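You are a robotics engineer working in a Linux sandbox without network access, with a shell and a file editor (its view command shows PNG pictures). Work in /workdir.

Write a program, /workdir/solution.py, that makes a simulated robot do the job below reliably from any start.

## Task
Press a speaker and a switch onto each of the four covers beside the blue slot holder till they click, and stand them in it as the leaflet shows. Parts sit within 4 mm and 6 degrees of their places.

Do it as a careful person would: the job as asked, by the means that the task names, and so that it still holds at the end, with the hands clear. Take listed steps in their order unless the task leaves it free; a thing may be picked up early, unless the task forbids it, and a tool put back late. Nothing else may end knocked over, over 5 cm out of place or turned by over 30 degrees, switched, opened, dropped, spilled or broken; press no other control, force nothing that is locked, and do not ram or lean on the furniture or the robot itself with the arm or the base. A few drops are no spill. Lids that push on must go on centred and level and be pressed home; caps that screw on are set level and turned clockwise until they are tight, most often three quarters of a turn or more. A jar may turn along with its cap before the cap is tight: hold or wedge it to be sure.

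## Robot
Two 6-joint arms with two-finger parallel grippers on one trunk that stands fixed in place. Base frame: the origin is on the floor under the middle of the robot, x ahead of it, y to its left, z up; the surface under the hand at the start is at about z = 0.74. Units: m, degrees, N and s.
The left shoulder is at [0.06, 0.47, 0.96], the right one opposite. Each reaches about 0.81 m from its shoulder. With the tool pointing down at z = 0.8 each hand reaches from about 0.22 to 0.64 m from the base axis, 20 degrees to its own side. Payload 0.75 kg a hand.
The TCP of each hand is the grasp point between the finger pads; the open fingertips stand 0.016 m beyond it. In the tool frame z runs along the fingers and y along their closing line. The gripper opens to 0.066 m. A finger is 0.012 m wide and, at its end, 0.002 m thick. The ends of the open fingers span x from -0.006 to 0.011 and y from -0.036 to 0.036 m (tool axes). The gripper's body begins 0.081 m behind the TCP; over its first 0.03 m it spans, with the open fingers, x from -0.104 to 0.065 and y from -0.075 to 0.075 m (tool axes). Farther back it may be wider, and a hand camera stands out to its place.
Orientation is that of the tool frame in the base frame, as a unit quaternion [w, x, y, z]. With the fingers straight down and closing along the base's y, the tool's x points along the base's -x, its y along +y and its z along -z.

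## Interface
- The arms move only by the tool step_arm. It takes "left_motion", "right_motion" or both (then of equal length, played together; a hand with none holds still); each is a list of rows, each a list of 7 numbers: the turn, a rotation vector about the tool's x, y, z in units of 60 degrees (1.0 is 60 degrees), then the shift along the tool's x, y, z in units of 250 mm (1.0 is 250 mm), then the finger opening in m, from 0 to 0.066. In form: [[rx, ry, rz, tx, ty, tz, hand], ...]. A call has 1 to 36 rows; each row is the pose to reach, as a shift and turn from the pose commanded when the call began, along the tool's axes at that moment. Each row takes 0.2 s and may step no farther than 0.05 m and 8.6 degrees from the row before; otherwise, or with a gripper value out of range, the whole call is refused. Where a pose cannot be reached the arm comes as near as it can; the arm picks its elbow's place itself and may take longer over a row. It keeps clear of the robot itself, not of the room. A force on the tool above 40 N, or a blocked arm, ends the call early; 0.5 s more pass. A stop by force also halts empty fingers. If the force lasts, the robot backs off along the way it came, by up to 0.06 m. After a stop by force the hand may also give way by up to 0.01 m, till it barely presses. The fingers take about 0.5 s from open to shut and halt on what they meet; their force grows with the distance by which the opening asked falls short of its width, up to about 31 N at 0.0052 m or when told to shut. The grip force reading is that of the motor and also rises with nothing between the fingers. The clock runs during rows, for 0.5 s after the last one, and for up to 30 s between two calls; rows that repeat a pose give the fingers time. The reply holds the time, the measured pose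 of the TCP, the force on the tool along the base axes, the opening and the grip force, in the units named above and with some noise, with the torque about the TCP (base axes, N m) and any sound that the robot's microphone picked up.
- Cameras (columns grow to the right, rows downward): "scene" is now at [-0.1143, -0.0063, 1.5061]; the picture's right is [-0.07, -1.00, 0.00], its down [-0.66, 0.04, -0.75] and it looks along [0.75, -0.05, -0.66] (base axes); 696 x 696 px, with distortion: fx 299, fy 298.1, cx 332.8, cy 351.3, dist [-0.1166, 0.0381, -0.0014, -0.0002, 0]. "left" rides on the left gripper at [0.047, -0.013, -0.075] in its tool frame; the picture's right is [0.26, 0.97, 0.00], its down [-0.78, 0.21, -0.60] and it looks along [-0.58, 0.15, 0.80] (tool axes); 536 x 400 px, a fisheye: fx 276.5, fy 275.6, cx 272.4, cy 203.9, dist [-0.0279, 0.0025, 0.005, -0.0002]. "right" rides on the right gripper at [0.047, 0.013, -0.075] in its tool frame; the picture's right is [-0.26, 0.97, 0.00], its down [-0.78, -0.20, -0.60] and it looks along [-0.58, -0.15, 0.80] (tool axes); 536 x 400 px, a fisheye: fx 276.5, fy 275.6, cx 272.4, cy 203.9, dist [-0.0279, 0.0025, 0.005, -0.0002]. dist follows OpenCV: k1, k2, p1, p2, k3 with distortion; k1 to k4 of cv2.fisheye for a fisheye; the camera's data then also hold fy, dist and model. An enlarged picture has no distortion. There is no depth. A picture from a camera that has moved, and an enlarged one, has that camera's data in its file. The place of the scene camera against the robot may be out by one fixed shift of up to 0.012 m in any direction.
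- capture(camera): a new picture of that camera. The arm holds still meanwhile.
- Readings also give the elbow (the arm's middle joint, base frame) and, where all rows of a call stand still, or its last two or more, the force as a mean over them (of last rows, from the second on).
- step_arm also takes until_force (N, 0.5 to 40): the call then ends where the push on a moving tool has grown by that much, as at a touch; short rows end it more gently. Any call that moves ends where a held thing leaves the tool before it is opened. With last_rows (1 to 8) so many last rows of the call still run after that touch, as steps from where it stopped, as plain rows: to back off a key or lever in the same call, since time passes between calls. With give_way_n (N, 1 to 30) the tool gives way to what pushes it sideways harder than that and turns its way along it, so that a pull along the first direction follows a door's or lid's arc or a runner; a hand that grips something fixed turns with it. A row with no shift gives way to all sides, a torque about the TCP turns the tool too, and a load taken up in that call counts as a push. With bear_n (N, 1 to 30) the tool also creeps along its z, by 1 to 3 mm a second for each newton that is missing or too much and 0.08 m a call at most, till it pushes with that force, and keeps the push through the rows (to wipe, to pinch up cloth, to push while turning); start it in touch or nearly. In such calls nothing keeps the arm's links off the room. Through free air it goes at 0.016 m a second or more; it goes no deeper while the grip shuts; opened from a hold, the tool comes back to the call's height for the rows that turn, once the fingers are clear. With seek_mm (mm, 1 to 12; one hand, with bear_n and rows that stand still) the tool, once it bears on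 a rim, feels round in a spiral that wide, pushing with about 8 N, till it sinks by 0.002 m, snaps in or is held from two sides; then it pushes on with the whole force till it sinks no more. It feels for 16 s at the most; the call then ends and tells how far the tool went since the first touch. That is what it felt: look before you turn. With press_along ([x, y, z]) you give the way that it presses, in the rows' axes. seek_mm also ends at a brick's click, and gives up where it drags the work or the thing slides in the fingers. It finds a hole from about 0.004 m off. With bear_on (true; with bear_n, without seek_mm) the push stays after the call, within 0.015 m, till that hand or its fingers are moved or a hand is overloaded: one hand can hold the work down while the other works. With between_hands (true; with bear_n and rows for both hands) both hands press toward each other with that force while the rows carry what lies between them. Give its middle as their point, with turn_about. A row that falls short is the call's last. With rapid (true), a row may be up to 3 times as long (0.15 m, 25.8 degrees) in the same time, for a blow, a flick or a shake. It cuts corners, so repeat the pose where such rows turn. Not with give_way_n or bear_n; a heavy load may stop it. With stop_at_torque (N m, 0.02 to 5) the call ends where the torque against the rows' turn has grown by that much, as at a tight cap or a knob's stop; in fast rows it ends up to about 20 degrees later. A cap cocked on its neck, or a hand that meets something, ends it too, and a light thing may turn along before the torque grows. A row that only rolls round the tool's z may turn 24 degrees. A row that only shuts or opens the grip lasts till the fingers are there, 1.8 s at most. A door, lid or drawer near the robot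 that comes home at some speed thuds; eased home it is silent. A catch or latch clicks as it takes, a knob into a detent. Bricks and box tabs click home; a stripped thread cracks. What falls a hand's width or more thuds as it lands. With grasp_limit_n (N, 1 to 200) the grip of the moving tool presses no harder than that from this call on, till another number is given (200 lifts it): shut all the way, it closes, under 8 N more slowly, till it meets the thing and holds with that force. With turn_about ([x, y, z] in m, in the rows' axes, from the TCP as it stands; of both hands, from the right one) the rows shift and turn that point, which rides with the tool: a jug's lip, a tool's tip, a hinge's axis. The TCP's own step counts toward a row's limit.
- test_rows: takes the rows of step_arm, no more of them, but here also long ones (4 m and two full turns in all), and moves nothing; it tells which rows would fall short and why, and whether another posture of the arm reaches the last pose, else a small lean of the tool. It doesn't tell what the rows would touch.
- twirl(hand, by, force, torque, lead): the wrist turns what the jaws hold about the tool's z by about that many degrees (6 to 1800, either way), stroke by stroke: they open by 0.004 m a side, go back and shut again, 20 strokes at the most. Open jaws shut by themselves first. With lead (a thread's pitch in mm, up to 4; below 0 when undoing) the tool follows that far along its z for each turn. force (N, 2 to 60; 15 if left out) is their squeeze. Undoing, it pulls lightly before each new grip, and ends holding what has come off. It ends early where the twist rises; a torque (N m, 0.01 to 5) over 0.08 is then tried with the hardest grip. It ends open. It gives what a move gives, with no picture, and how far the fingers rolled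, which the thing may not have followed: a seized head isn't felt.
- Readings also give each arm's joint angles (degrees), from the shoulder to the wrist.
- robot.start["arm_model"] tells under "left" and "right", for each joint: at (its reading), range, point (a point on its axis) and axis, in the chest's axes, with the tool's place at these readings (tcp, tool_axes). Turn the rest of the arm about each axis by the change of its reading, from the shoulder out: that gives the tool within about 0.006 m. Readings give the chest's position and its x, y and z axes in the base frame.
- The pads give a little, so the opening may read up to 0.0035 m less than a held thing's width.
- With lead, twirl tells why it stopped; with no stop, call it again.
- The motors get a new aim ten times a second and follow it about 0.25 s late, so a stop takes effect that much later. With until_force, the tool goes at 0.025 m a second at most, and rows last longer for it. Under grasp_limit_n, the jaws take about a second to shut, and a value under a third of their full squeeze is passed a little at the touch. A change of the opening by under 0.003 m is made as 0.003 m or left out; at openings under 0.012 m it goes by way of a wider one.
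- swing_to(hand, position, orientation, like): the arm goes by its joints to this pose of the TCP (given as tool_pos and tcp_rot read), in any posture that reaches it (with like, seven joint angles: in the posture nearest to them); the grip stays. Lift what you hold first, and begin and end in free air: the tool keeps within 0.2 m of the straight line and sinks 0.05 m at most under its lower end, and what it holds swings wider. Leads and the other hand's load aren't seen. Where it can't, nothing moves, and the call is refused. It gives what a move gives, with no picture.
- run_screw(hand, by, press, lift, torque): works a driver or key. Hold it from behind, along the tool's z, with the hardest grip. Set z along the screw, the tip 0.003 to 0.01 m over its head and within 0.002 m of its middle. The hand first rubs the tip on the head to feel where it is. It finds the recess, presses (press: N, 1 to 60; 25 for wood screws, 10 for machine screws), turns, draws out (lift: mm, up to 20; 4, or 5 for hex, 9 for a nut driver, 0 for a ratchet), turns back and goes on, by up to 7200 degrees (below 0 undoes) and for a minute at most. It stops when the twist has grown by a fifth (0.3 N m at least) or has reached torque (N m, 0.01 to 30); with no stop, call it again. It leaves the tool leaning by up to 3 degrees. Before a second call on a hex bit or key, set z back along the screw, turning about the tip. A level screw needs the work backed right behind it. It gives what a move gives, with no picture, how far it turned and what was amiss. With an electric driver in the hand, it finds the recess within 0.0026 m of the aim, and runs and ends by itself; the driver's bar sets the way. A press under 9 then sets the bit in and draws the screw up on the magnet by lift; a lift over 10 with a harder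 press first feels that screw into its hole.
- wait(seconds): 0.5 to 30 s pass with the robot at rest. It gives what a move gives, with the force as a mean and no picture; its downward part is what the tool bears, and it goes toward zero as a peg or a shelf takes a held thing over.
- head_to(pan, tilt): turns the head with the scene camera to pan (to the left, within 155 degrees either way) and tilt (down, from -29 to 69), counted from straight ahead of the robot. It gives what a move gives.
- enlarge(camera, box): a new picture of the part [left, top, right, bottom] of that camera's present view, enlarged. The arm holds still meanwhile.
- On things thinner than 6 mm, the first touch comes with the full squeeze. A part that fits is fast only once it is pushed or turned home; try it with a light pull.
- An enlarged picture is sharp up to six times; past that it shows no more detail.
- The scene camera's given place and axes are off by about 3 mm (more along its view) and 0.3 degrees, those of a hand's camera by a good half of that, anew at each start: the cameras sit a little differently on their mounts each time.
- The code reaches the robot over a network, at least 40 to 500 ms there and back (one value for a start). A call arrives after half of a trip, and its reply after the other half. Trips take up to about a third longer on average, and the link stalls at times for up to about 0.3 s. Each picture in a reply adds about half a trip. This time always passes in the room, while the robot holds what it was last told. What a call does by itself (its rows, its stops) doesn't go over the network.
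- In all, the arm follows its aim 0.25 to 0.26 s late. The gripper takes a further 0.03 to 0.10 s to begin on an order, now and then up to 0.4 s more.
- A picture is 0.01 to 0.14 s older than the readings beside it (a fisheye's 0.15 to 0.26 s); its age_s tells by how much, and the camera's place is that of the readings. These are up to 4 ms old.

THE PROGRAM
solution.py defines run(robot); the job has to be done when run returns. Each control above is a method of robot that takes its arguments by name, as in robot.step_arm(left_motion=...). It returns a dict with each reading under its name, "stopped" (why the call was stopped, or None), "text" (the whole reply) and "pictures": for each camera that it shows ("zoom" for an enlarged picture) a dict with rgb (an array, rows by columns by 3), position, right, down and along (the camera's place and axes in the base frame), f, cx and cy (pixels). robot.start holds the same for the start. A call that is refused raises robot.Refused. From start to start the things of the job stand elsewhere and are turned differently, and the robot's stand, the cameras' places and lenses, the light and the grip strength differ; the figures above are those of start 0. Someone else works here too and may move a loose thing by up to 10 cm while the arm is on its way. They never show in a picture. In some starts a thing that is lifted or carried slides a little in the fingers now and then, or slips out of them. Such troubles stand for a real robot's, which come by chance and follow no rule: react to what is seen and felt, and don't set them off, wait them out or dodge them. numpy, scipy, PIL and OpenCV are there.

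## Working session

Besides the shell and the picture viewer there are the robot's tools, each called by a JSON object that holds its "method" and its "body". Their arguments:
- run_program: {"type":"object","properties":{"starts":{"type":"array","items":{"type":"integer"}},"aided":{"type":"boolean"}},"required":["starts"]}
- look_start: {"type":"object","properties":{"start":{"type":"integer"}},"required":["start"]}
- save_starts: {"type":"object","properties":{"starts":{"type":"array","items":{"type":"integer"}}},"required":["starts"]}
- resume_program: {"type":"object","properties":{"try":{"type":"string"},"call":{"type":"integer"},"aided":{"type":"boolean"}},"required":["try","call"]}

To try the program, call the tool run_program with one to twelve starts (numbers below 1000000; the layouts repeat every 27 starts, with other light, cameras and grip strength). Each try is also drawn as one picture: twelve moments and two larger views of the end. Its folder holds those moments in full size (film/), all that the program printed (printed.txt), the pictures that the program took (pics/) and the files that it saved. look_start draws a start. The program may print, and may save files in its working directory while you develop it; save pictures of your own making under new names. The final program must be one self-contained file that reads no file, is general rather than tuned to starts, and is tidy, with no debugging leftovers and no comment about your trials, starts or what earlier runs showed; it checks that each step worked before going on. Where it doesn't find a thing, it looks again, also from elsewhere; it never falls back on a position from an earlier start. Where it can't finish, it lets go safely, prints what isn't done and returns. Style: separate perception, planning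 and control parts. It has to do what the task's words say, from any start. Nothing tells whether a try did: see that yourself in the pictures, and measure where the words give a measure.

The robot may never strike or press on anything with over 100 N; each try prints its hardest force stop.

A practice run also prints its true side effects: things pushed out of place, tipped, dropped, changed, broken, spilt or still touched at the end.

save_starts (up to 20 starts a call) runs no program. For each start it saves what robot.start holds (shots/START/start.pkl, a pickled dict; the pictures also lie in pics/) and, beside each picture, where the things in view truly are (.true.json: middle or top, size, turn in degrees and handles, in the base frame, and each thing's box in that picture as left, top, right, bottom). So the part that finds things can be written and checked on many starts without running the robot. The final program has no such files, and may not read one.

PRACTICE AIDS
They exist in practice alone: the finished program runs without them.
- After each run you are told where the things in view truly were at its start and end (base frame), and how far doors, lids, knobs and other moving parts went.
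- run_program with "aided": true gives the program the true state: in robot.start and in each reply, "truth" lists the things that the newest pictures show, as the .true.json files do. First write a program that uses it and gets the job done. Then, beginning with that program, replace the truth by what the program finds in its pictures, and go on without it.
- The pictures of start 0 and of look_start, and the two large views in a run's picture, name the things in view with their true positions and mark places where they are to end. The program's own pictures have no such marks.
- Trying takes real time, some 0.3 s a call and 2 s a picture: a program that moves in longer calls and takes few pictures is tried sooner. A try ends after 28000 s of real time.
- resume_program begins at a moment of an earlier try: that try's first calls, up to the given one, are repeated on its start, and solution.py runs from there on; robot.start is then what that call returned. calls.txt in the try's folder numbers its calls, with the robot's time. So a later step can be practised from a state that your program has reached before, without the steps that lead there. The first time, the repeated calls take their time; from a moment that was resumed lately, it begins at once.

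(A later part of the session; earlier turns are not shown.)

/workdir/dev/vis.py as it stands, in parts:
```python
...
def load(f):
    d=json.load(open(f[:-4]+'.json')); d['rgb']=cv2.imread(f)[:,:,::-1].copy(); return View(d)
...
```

View /workdir/start0/pics/000_scene.png

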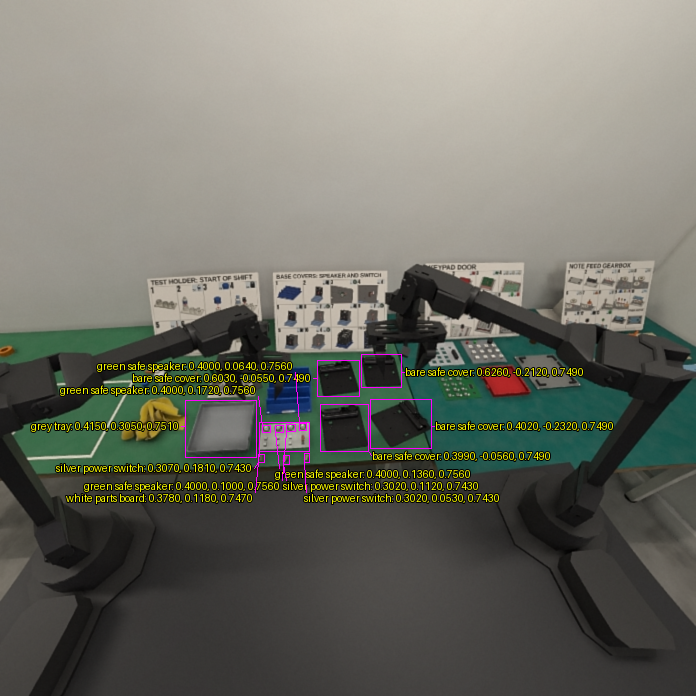

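```bash
cd /workdir; ls runs/006_start54/pics runs/006_start27/pics runs/006_start0/pics runs/007_*/pics; cat runs/006_start54/calls.txt | cut -c1-200 | head -50; cat shots/0/pics/000_scene.true.json | python3 -c "
import json,sys
d=json.load(sys.stdin)
for t in d['things']: print(t)"
```

```text
runs/006_start0/pics:
000_left.json
000_left.png
000_right.json
000_right.png
000_scene.json
000_scene.png
005_right.json
005_right.png
006_zoom.json
006_zoom.png
007_zoom.json
007_zoom.png
010_right.json
010_right.png
011_zoom.json
011_zoom.png
012_zoom.json
012_zoom.png
016_right.json
016_right.png
017_zoom.json
017_zoom.png
018_zoom.json
018_zoom.png
021_right.json
021_right.png
022_zoom.json
022_zoom.png
024_zoom.json
024_zoom.png
028_right.json
028_right.png
029_zoom.json
029_zoom.png
030_zoom.json
030_zoom.png
033_right.json
033_right.png
034_zoom.json
034_zoom.png
035_zoom.json
035_zoom.png
039_right.json
039_right.png
040_zoom.json
040_zoom.png
041_zoom.json
041_zoom.png
044_right.json
044_right.png
045_zoom.json
045_zoom.png
047_zoom.json
047_zoom.png

runs/006_start27/pics:
000_left.json
000_left.png
000_right.json
000_right.png
000_scene.json
000_scene.png
005_left.json
005_left.png
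006_zoom.json
006_zoom.png
007_zoom.json
007_zoom.png
010_left.json
010_left.png
011_zoom.json
011_zoom.png
012_zoom.json
012_zoom.png
016_left.json
016_left.png
017_zoom.json
017_zoom.png
018_zoom.json
018_zoom.png
021_left.json
021_left.png
022_zoom.json
022_zoom.png
023_zoom.json
023_zoom.png
028_left.json
028_left.png
029_zoom.json
029_zoom.png
030_zoom.json
030_zoom.png
033_left.json
033_left.png
034_zoom.json
034_zoom.png
035_zoom.json
035_zoom.png
039_left.json
039_left.png
040_zoom.json
040_zoom.png
044_left.json
044_left.png
045_zoom.json
045_zoom.png
049_left.json
049_left.png
050_zoom.json
050_zoom.png
053_left.json
053_left.png
054_zoom.json
054_zoom.png

runs/006_start54/pics:
000_left.json
000_left.png
000_right.json
000_right.png
000_scene.json
000_scene.png
005_left.json
005_left.png
006_zoom.json
006_zoom.png
007_zoom.json
007_zoom.png
010_left.json
010_left.png
011_zoom.json
011_zoom.png
012_zoom.json
012_zoom.png
016_left.json
016_left.png
017_zoom.json
017_zoom.png
018_zoom.json
018_zoom.png
021_left.json
021_left.png
022_zoom.json
022_zoom.png
023_zoom.json
023_zoom.png
027_left.json
027_left.png
028_zoom.json
028_zoom.png
029_zoom.json
029_zoom.png
033_left.json
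033_left.png
034_zoom.json
034_zoom.png
035_zoom.json
035_zoom.png
039_left.json
039_left.png
040_zoom.json
040_zoom.png
041_zoom.json
041_zoom.png

runs/007_start0/pics:
000_left.json
000_left.png
000_right.json
000_right.png
000_scene.json
000_scene.png
006_right.json
006_right.png
009_right.json
009_right.png
012_right.json
012_right.png
016_right.json
016_right.png
019_right.json
019_right.png
023_right.json
023_right.png
026_right.json
026_right.png
029_right.json
029_right.png
033_right.json
033_right.png
036_right.json
036_right.png
040_right.json
040_right.png
043_right.json
043_right.png
046_right.json
046_right.png
050_right.json
050_right.png
053_right.json
053_right.png
057_right.json
057_right.png
060_right.json
060_right.png
063_right.json
063_right.png
067_right.json
067_right.png
070_right.json
070_right.png
074_right.json
074_right.png
077_right.json
077_right.png
080_right.json
080_right.png
084_right.json
084_right.png
087_right.json
087_right.png
091_right.json
091_right.png
094_right.json
094_right.png
097_right.json
097_right.png
101_right.json
101_right.png
104_right.json
104_right.png
108_right.json
108_right.png
111_right.json
111_right.png

runs/007_start27/pics:
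000_left.json
000_left.png
000_right.json
000_right.png
000_scene.json
000_scene.png

runs/007_start54/pics:
000_left.json
000_left.png
000_right.json
000_right.png
000_scene.json
000_scene.png
003_right.json
003_right.png
006_right.json
006_right.png
008_right.json
008_right.png
010_right.json
010_right.png
013_right.json
013_right.png
015_right.json
015_right.png
017_right.json
017_right.png
020_right.json
020_right.png
022_right.json
022_right.png
025_right.json
025_right.png
027_right.json
027_right.png
029_right.json
029_right.png
032_right.json
032_right.png
034_right.json
034_right.png
038_left.json
038_left.png
040_left.json
040_left.png
042_left.json
042_left.png
045_left.json
045_left.png
047_left.json
047_left.png
049_left.json
049_left.png
052_left.json
052_left.png
054_left.json
054_left.png
056_left.json
056_left.png
059_left.json
059_left.png

runs/007_start81/pics:
000_left.json
000_left.png
000_right.json
000_right.png
000_scene.json
000_scene.png
003_right.json
003_right.png
006_right.json
006_right.png
008_right.json
008_right.png
010_right.json
010_right.png
013_right.json
013_right.png
015_right.json
015_right.png
017_right.json
017_right.png
020_right.json
020_right.png
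022_right.json
022_right.png
025_right.json
025_right.png
027_right.json
027_right.png
029_right.json
029_right.png
032_right.json
032_right.png
034_right.json
034_right.png
038_left.json
038_left.png
040_left.json
040_left.png
042_left.json
042_left.png
045_left.json
045_left.png
047_left.json
047_left.png
049_left.json
049_left.png
052_left.json
052_left.png
054_left.json
054_left.png
056_left.json
056_left.png
059_left.json
059_left.png
1 2.0 s step_arm
2 4.3 s step_arm
3 5.7 s step_arm
4 5.9 s capture
5 6.1 s enlarge
6 6.3 s enlarge
7 7.8 s step_arm
8 9.1 s step_arm
9 9.2 s capture
10 9.4 s enlarge
11 9.6 s enlarge
12 12.4 s step_arm
13 13.6 s step_arm
14 13.7 s capture
15 13.9 s enlarge
16 14.2 s enlarge
17 15.7 s step_arm
18 16.9 s step_arm
19 17.1 s capture
20 17.3 s enlarge
21 17.5 s enlarge
22 18.8 s step_arm
23 20.0 s step_arm
24 20.2 s capture
25 20.4 s enlarge
26 20.6 s enlarge
27 22.8 s step_arm
28 24.1 s step_arm
29 24.2 s capture
30 24.4 s enlarge
31 24.6 s enlarge
32 26.7 s step_arm
33 28.0 s step_arm
34 28.1 s capture
35 28.3 s enlarge
36 28.5 s enlarge
{'name': 'bare safe cover', 'centre': [0.399, -0.056, 0.749], 'size': [0.125, 0.15, 0.018], 'yaw': -87.0, 'tilt': 0, 'foot_top_z': [0.74, 0.759], 'box': [320, 404, 368, 451]}
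{'name': 'bare safe cover', 'centre': [0.402, -0.232, 0.749], 'size': [0.125, 0.15, 0.018], 'yaw': -159.0, 'tilt': 0, 'foot_top_z': [0.74, 0.759], 'box': [370, 399, 431, 448]}
{'name': 'bare safe cover', 'centre': [0.603, -0.055, 0.749], 'size': [0.125, 0.15, 0.018], 'yaw': -84.0, 'tilt': 0, 'foot_top_z': [0.74, 0.759], 'box': [317, 360, 359, 396]}
{'name': 'bare safe cover', 'centre': [0.626, -0.212, 0.749], 'size': [0.125, 0.15, 0.018], 'yaw': -93.0, 'tilt': 0, 'foot_top_z': [0.74, 0.759], 'box': [361, 354, 401, 387]}
{'name': 'green safe speaker', 'centre': [0.4, 0.172, 0.756], 'size': [0.023, 0.023, 0.006], 'yaw': -90.0, 'tilt': 0, 'foot_top_z': [0.753, 0.759], 'box': [262, 425, 270, 432]}
{'name': 'silver power switch', 'centre': [0.307, 0.181, 0.743], 'size': [0.007, 0.027, 0.015], 'yaw': -80.0, 'tilt': 90, 'foot_top_z': [0.74, 0.747], 'box': [258, 454, 264, 462]}
{'name': 'green safe speaker', 'centre': [0.4, 0.136, 0.756], 'size': [0.023, 0.023, 0.006], 'yaw': -90.0, 'tilt': 0, 'foot_top_z': [0.753, 0.759], 'box': [275, 425, 283, 432]}
{'name': 'silver power switch', 'centre': [0.302, 0.112, 0.743], 'size': [0.007, 0.027, 0.015], 'yaw': 73.0, 'tilt': 90, 'foot_top_z': [0.74, 0.747], 'box': [283, 455, 289, 464]}
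{'name': 'green safe speaker', 'centre': [0.4, 0.1, 0.756], 'size': [0.023, 0.023, 0.006], 'yaw': -90.0, 'tilt': 0, 'foot_top_z': [0.753, 0.759], 'box': [286, 424, 295, 431]}
{'name': 'silver power switch', 'centre': [0.302, 0.053, 0.743], 'size': [0.007, 0.027, 0.015], 'yaw': 77.0, 'tilt': 90, 'foot_top_z': [0.74, 0.747], 'box': [304, 453, 309, 462]}
{'name': 'green safe speaker', 'centre': [0.4, 0.064, 0.756], 'size': [0.023, 0.023, 0.006], 'yaw': -90.0, 'tilt': 0, 'foot_top_z': [0.753, 0.759], 'box': [299, 423, 306, 430]}
{'name': 'silver power switch', 'centre': [0.358, 0.064, 0.757], 'size': [0.007, 0.027, 0.015], 'yaw': -90.0, 'tilt': 0, 'foot_top_z': [0.75, 0.764]}
{'name': 'white parts board', 'centre': [0.378, 0.118, 0.747], 'size': [0.144, 0.086, 0.014], 'yaw': -90.0, 'tilt': 0, 'foot_top_z': [0.74, 0.754], 'box': [259, 422, 309, 451]}
{'name': 'grey tray', 'centre': [0.415, 0.305, 0.751], 'size': [0.175, 0.175, 0.022], 'yaw': -90.0, 'tilt': 0, 'foot_top_z': [0.74, 0.762], 'box': [185, 400, 256, 457]}
```

```bash
cd /workdir; cat dev/mont.py; python3 dev/mont.py 4 400 runs/006_start27/pics/{006,007,011,012,017,018,022,023,029,030,034,035,040,045,050,054}_zoom.png; cp /tmp/m.png /tmp/m1.png;  python3 dev/mont.py 4 400 runs/006_start54/pics/*_zoom.png; cp /tmp/m.png /tmp/m2.png
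```

```text
import sys
from PIL import Image, ImageDraw
def mont(files,out,cols=3,size=None):
    ims=[Image.open(f).convert('RGB') for f in files]
    if size: ims=[i.resize((size,int(size*i.height/i.width)),Image.LANCZOS) for i in ims]
    w=max(i.width for i in ims); h=max(i.height for i in ims)
    cols=min(cols,len(ims))
    W=Image.new('RGB',(cols*w,((len(ims)+cols-1)//cols)*h))
    for k,i in enumerate(ims):
        W.paste(i,((k%cols)*w,(k//cols)*h)); ImageDraw.Draw(W).text(((k%cols)*w+3,(k//cols)*h+3),files[k].split('/')[-1],fill=(255,255,0))
    W.save(out)
if __name__=='__main__':
    mont(sys.argv[3:],'/tmp/m.png',int(sys.argv[1]),int(sys.argv[2]) or None)
```

View /tmp/m1.png

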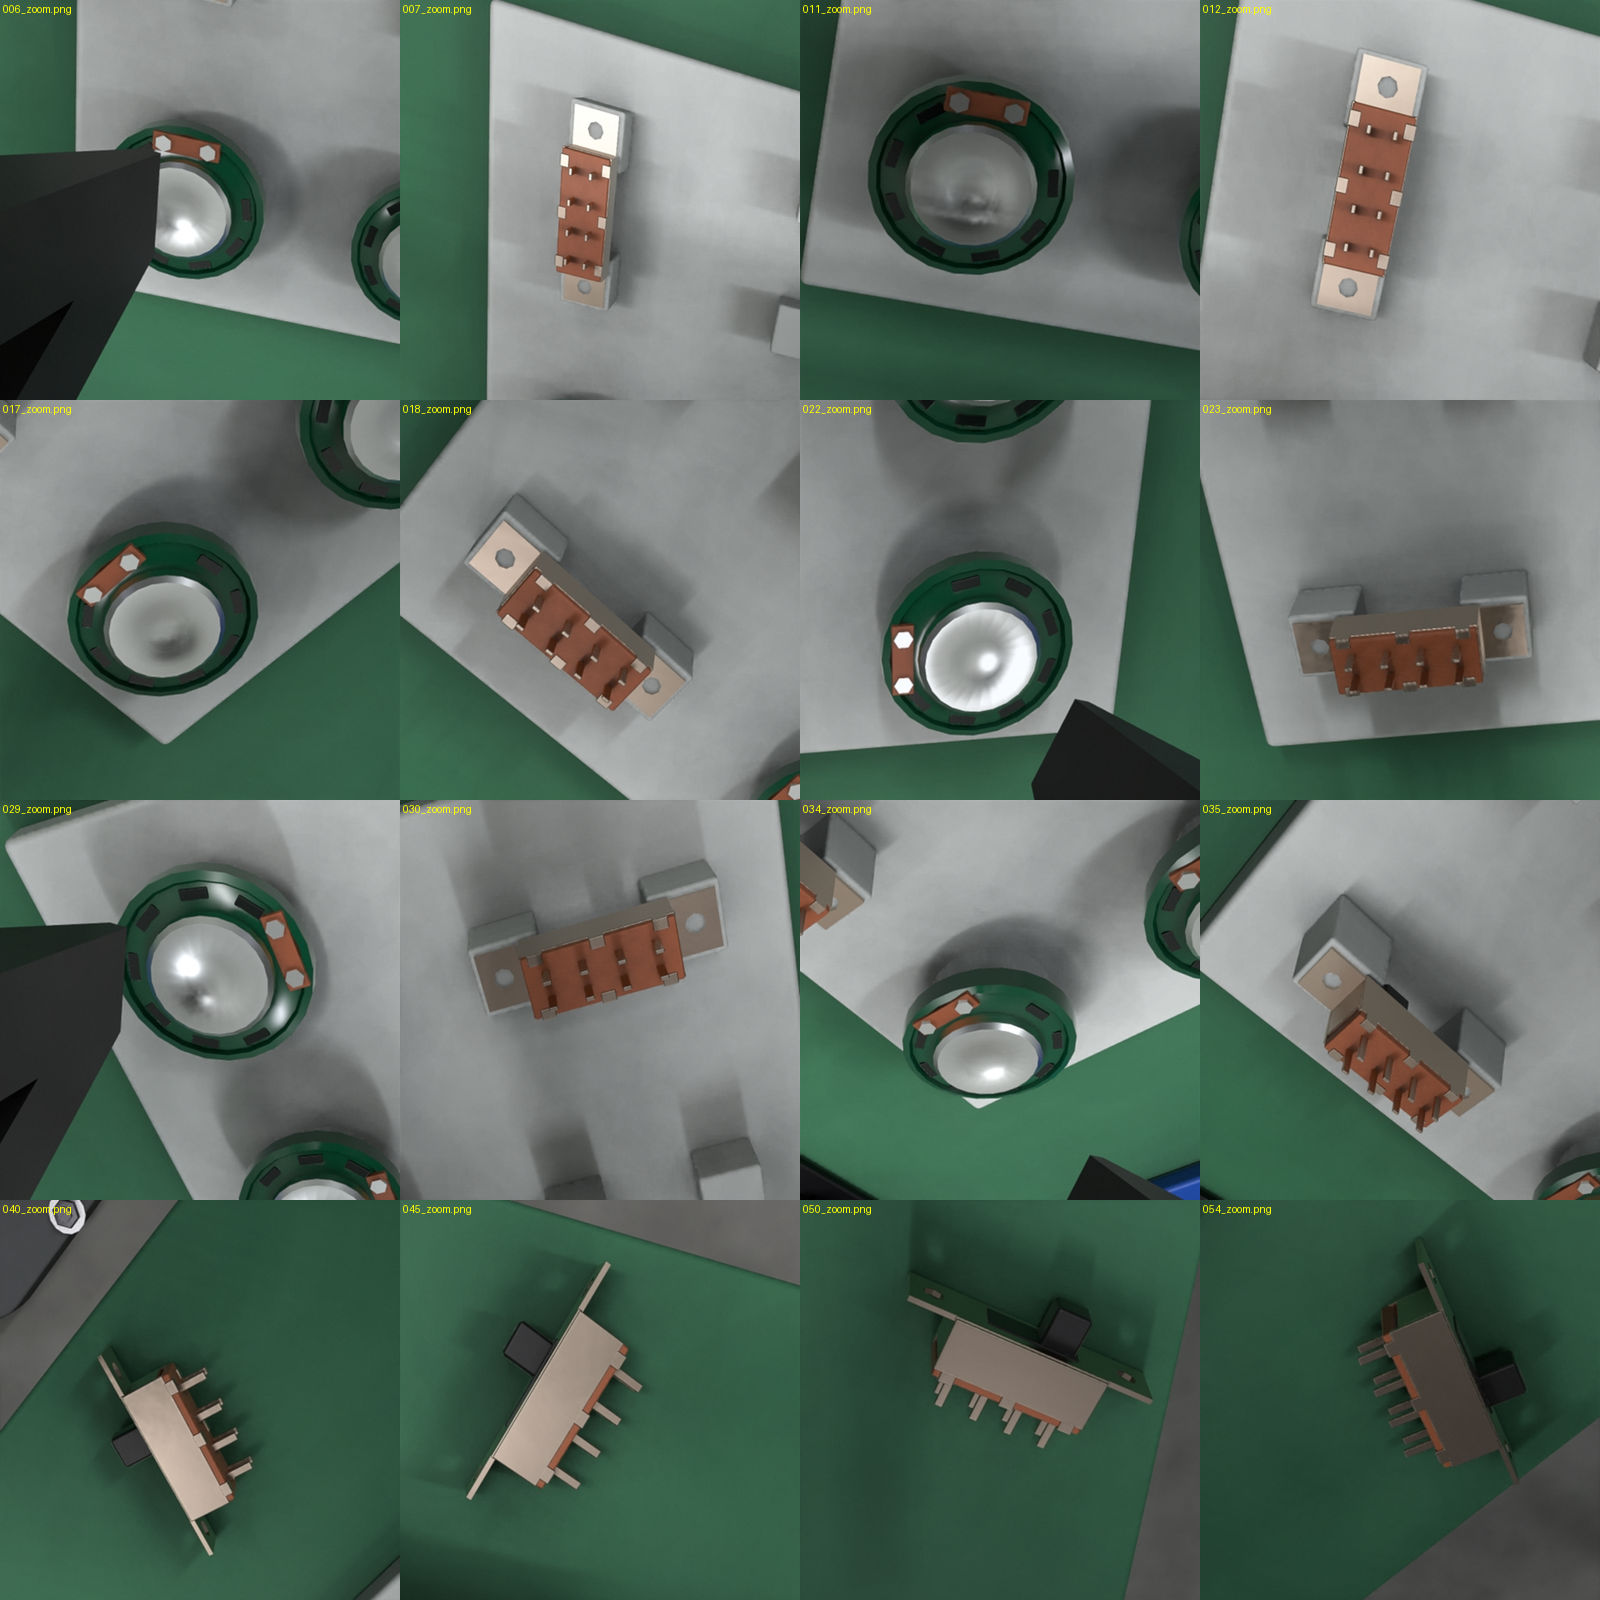

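View /tmp/m2.png

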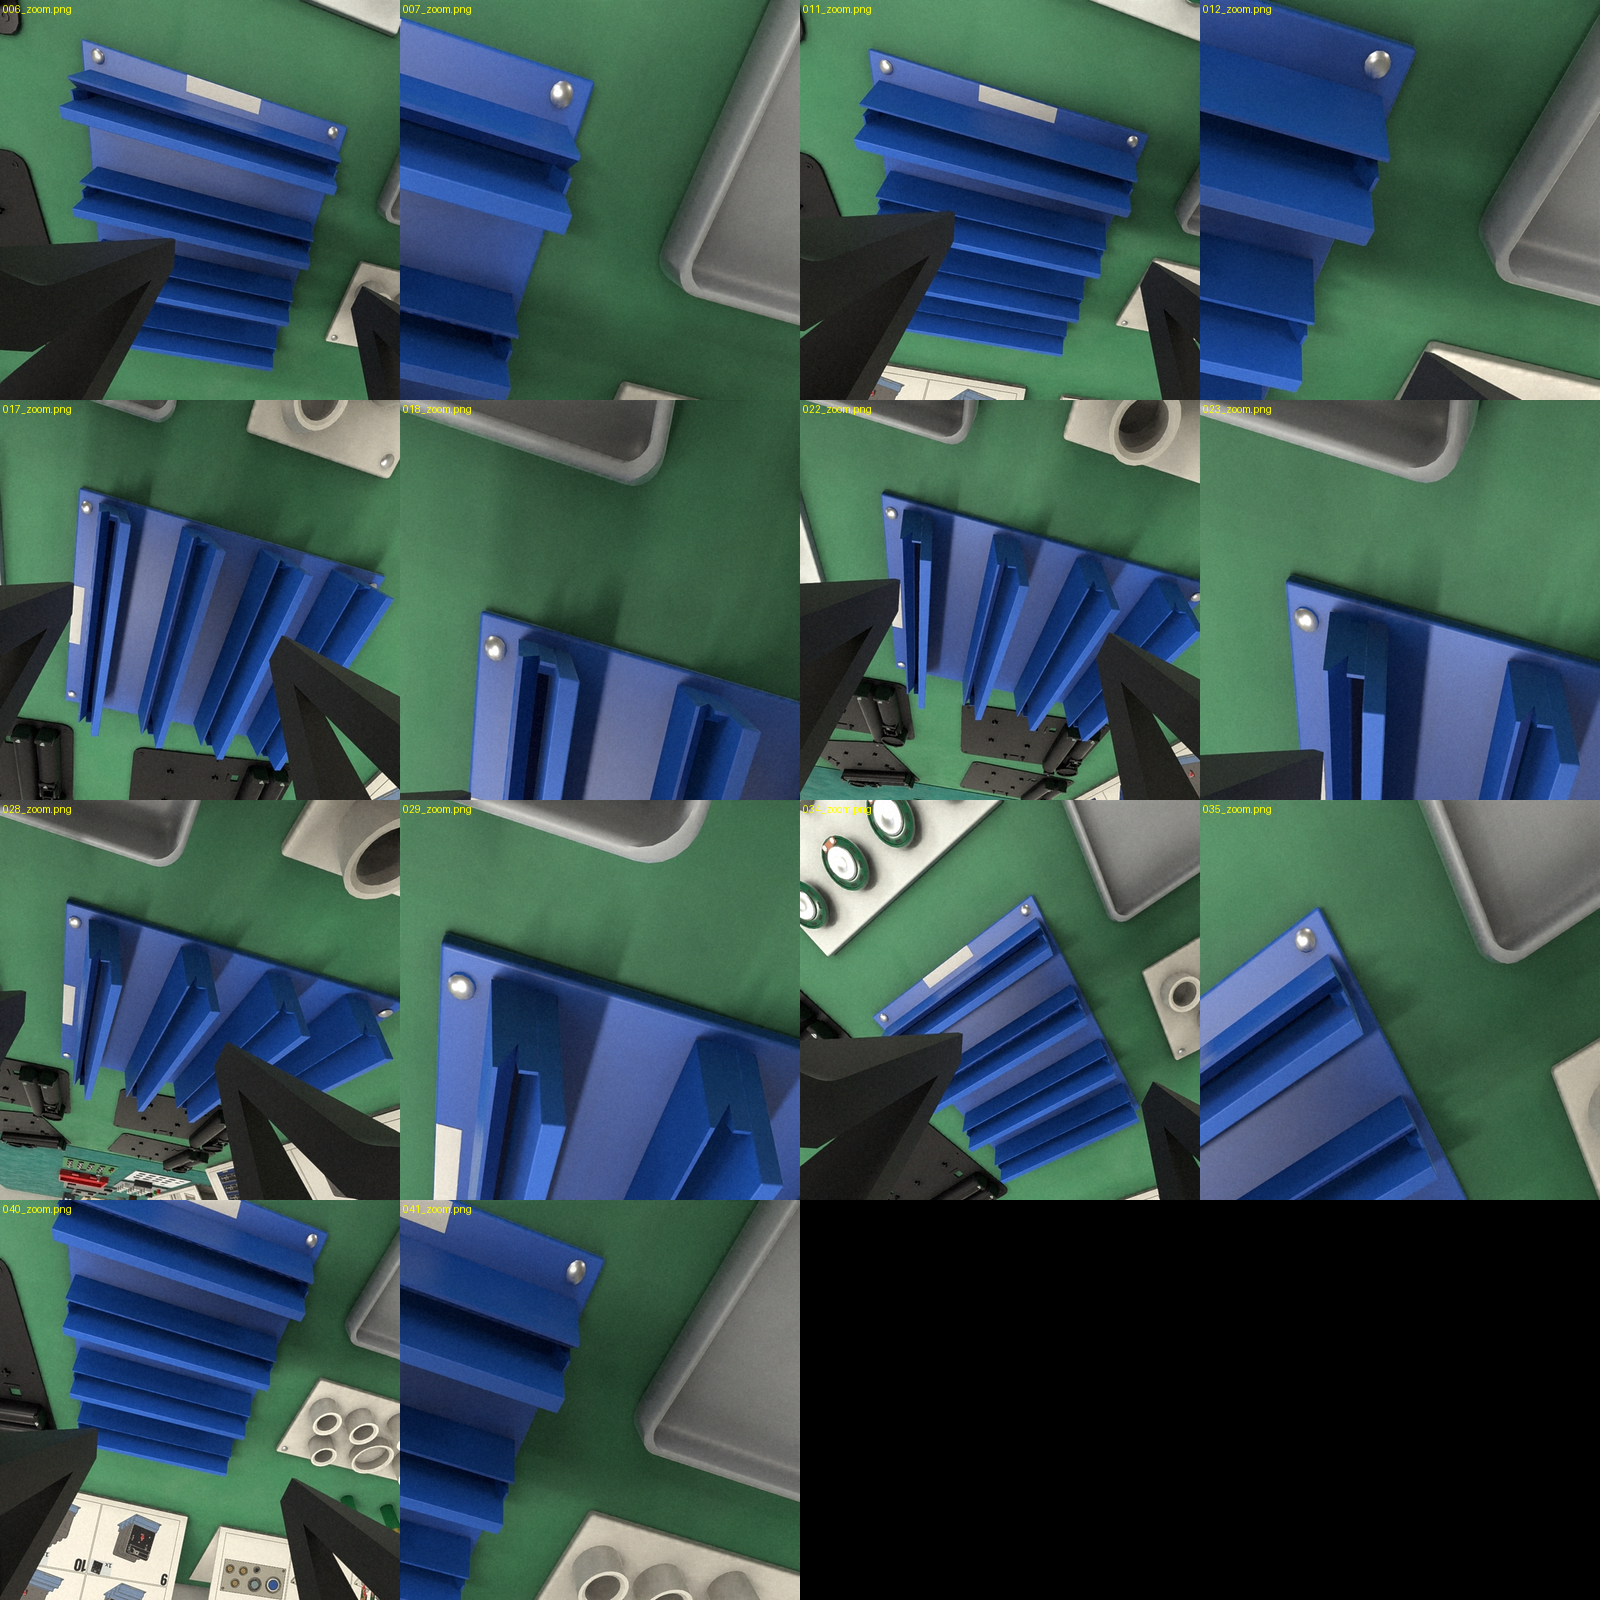

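```bash
cd /workdir; python3 dev/mont.py 4 400 runs/006_start0/pics/{006,007,011,012,017,018,022,024,029,030,034,035,040,041,045,047}_zoom.png; cp /tmp/m.png /tmp/m1.png; ls runs/002_start0/pics runs/003_start0/pics runs/004_start0/pics | grep png | tr '\n' ' '
```

```text
000_left.png 000_right.png 000_scene.png 001_zoom.png 002_zoom.png 003_zoom.png 004_zoom.png 005_zoom.png 006_zoom.png 007_zoom.png 000_left.png 000_right.png 000_scene.png 002_right.png 003_zoom.png 004_zoom.png 006_right.png 007_zoom.png 008_zoom.png 012_left.png 013_zoom.png 014_zoom.png 016_left.png 017_zoom.png 021_left.png 022_zoom.png 026_right.png 027_right.png 028_zoom.png 029_zoom.png 030_zoom.png 031_zoom.png 032_zoom.png 034_right.png 038_scene.png 039_zoom.png 
```

View /tmp/m1.png

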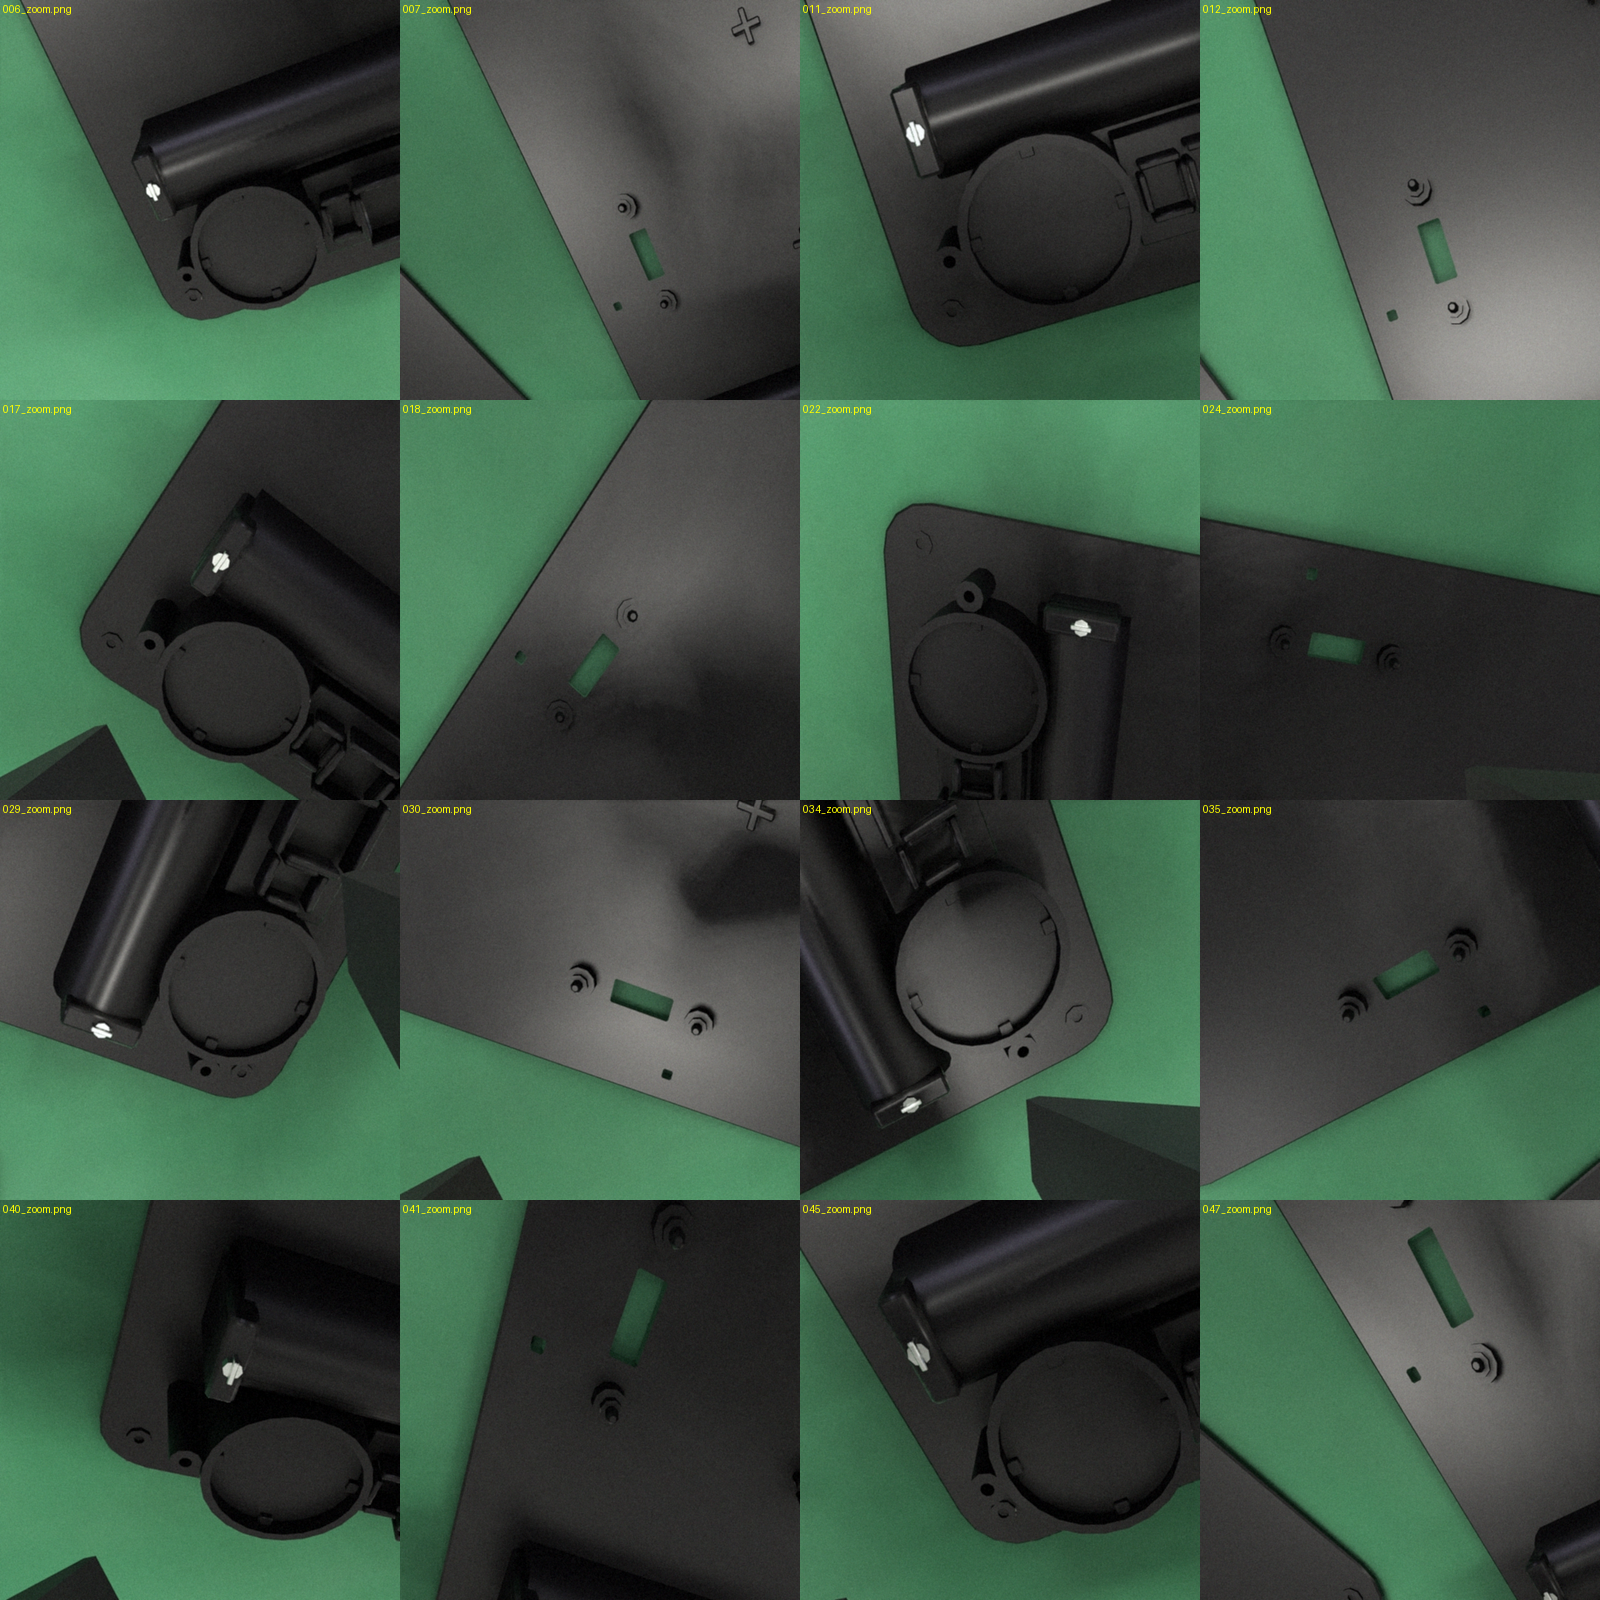

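```bash
cd /workdir; python3 dev/mont.py 3 536 runs/003_start0/pics/{028,029,030,031,032}_zoom.png runs/002_start0/pics/001_zoom.png; cp /tmp/m.png /tmp/m1.png
```

```text
Traceback (most recent call last):
  File "/workdir/dev/mont.py", line 13, in <module>
    mont(sys.argv[3:],'/tmp/m.png',int(sys.argv[1]),int(sys.argv[2]) or None)
    ~~~~^^^^^^^^^^^^^^^^^^^^^^^^^^^^^^^^^^^^^^^^^^^^^^^^^^^^^^^^^^^^^^^^^^^^^
  File "/workdir/dev/mont.py", line 4, in mont
    ims=[Image.open(f).convert('RGB') for f in files]
         ~~~~~~~~~~^^^
FileNotFoundError: [Errno 2] No such file or directory: 'runs/003_start0/pics/028_zoom.png'
```

View /tmp/m1.png

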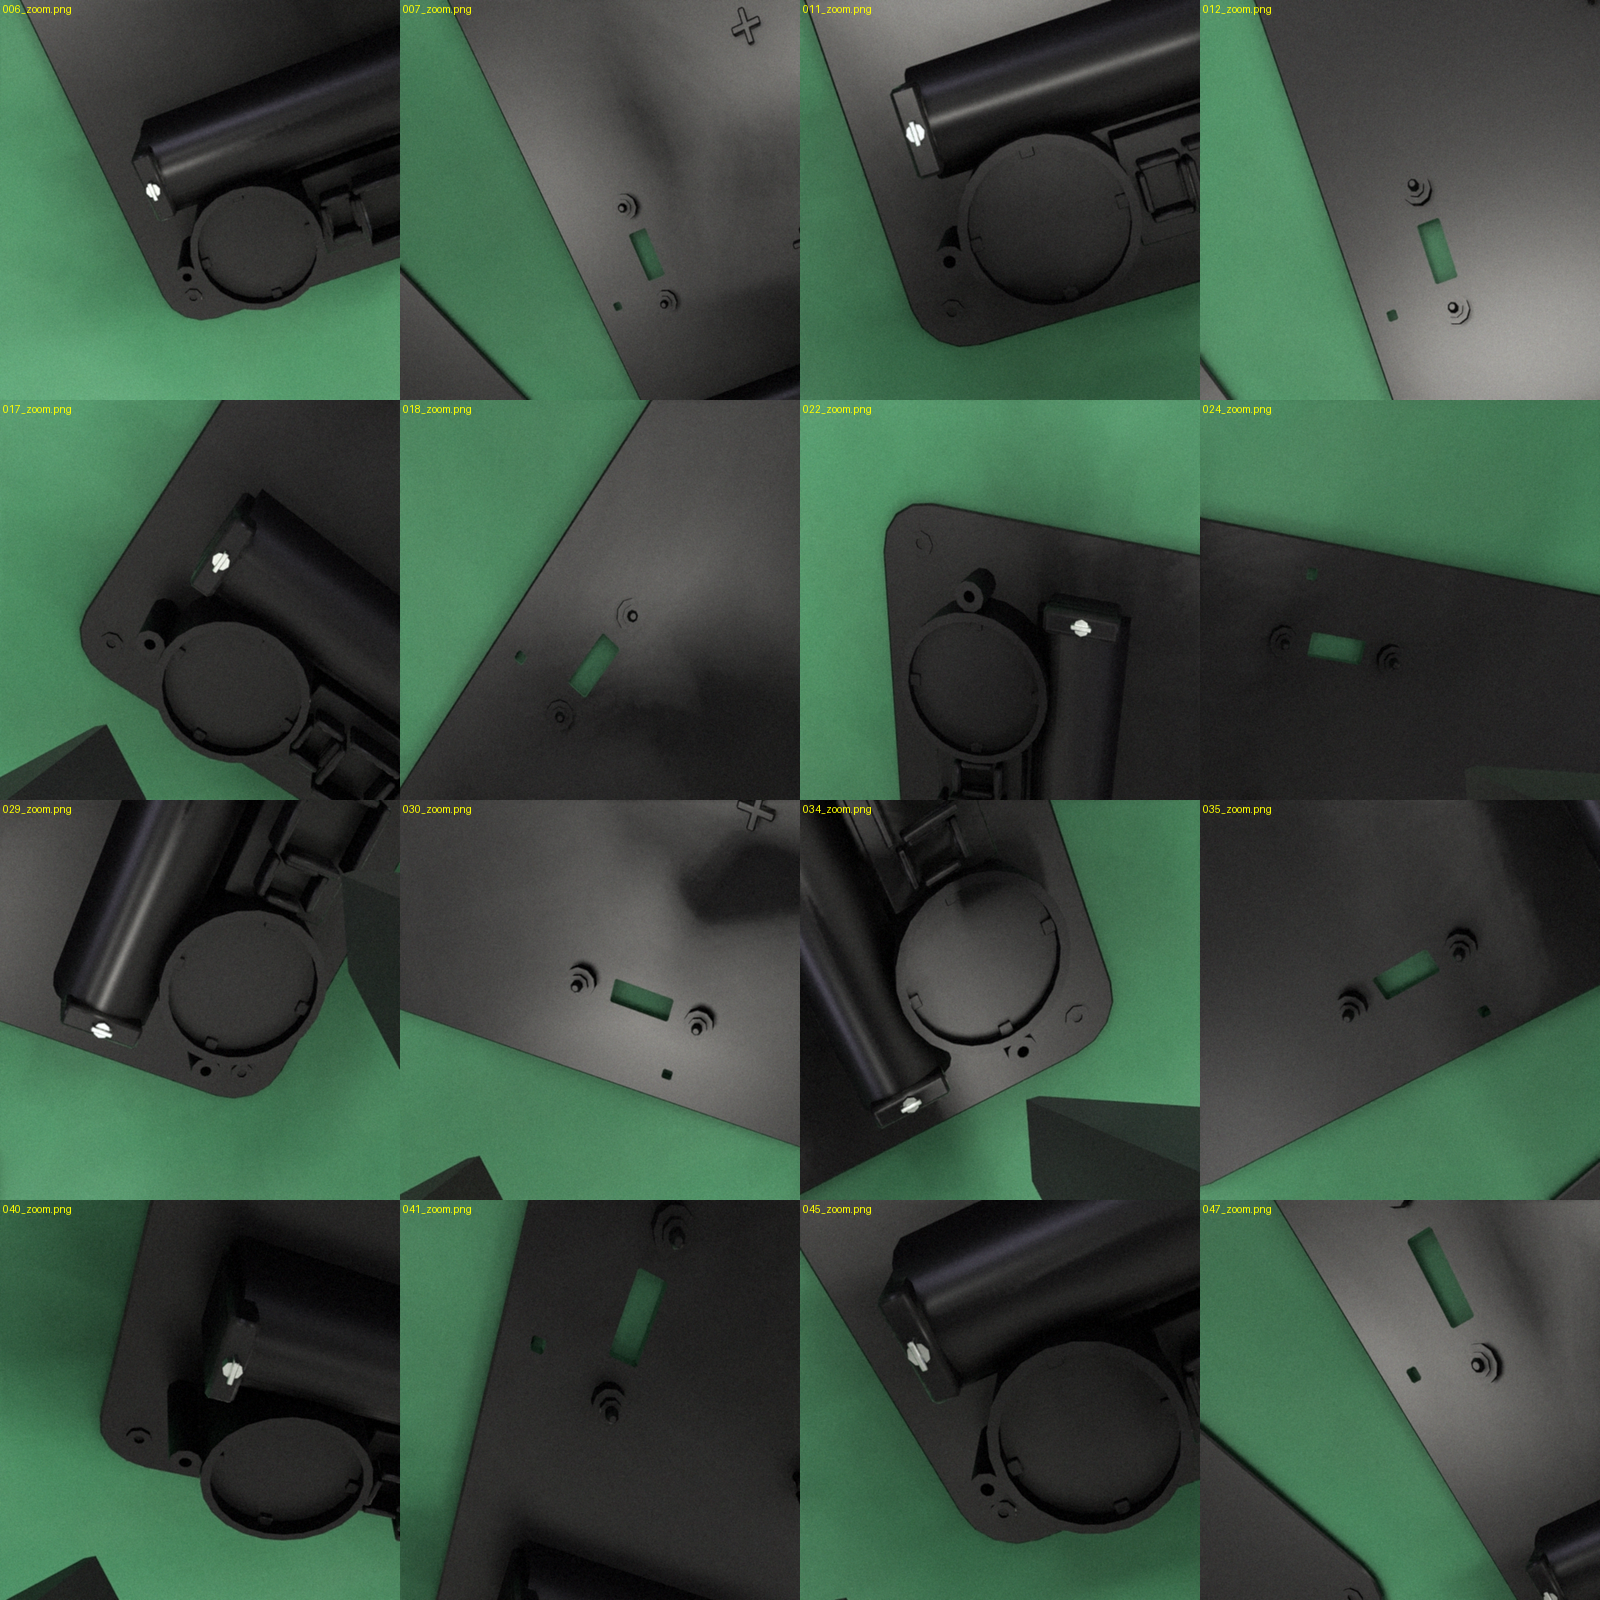

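```bash
cd /workdir; python3 dev/mont.py 3 500 runs/004_start0/pics/{028,029,030,031,032}_zoom.png runs/004_start0/pics/039_zoom.png && cp /tmp/m.png /tmp/m1.png
```

```text
(no output)
```

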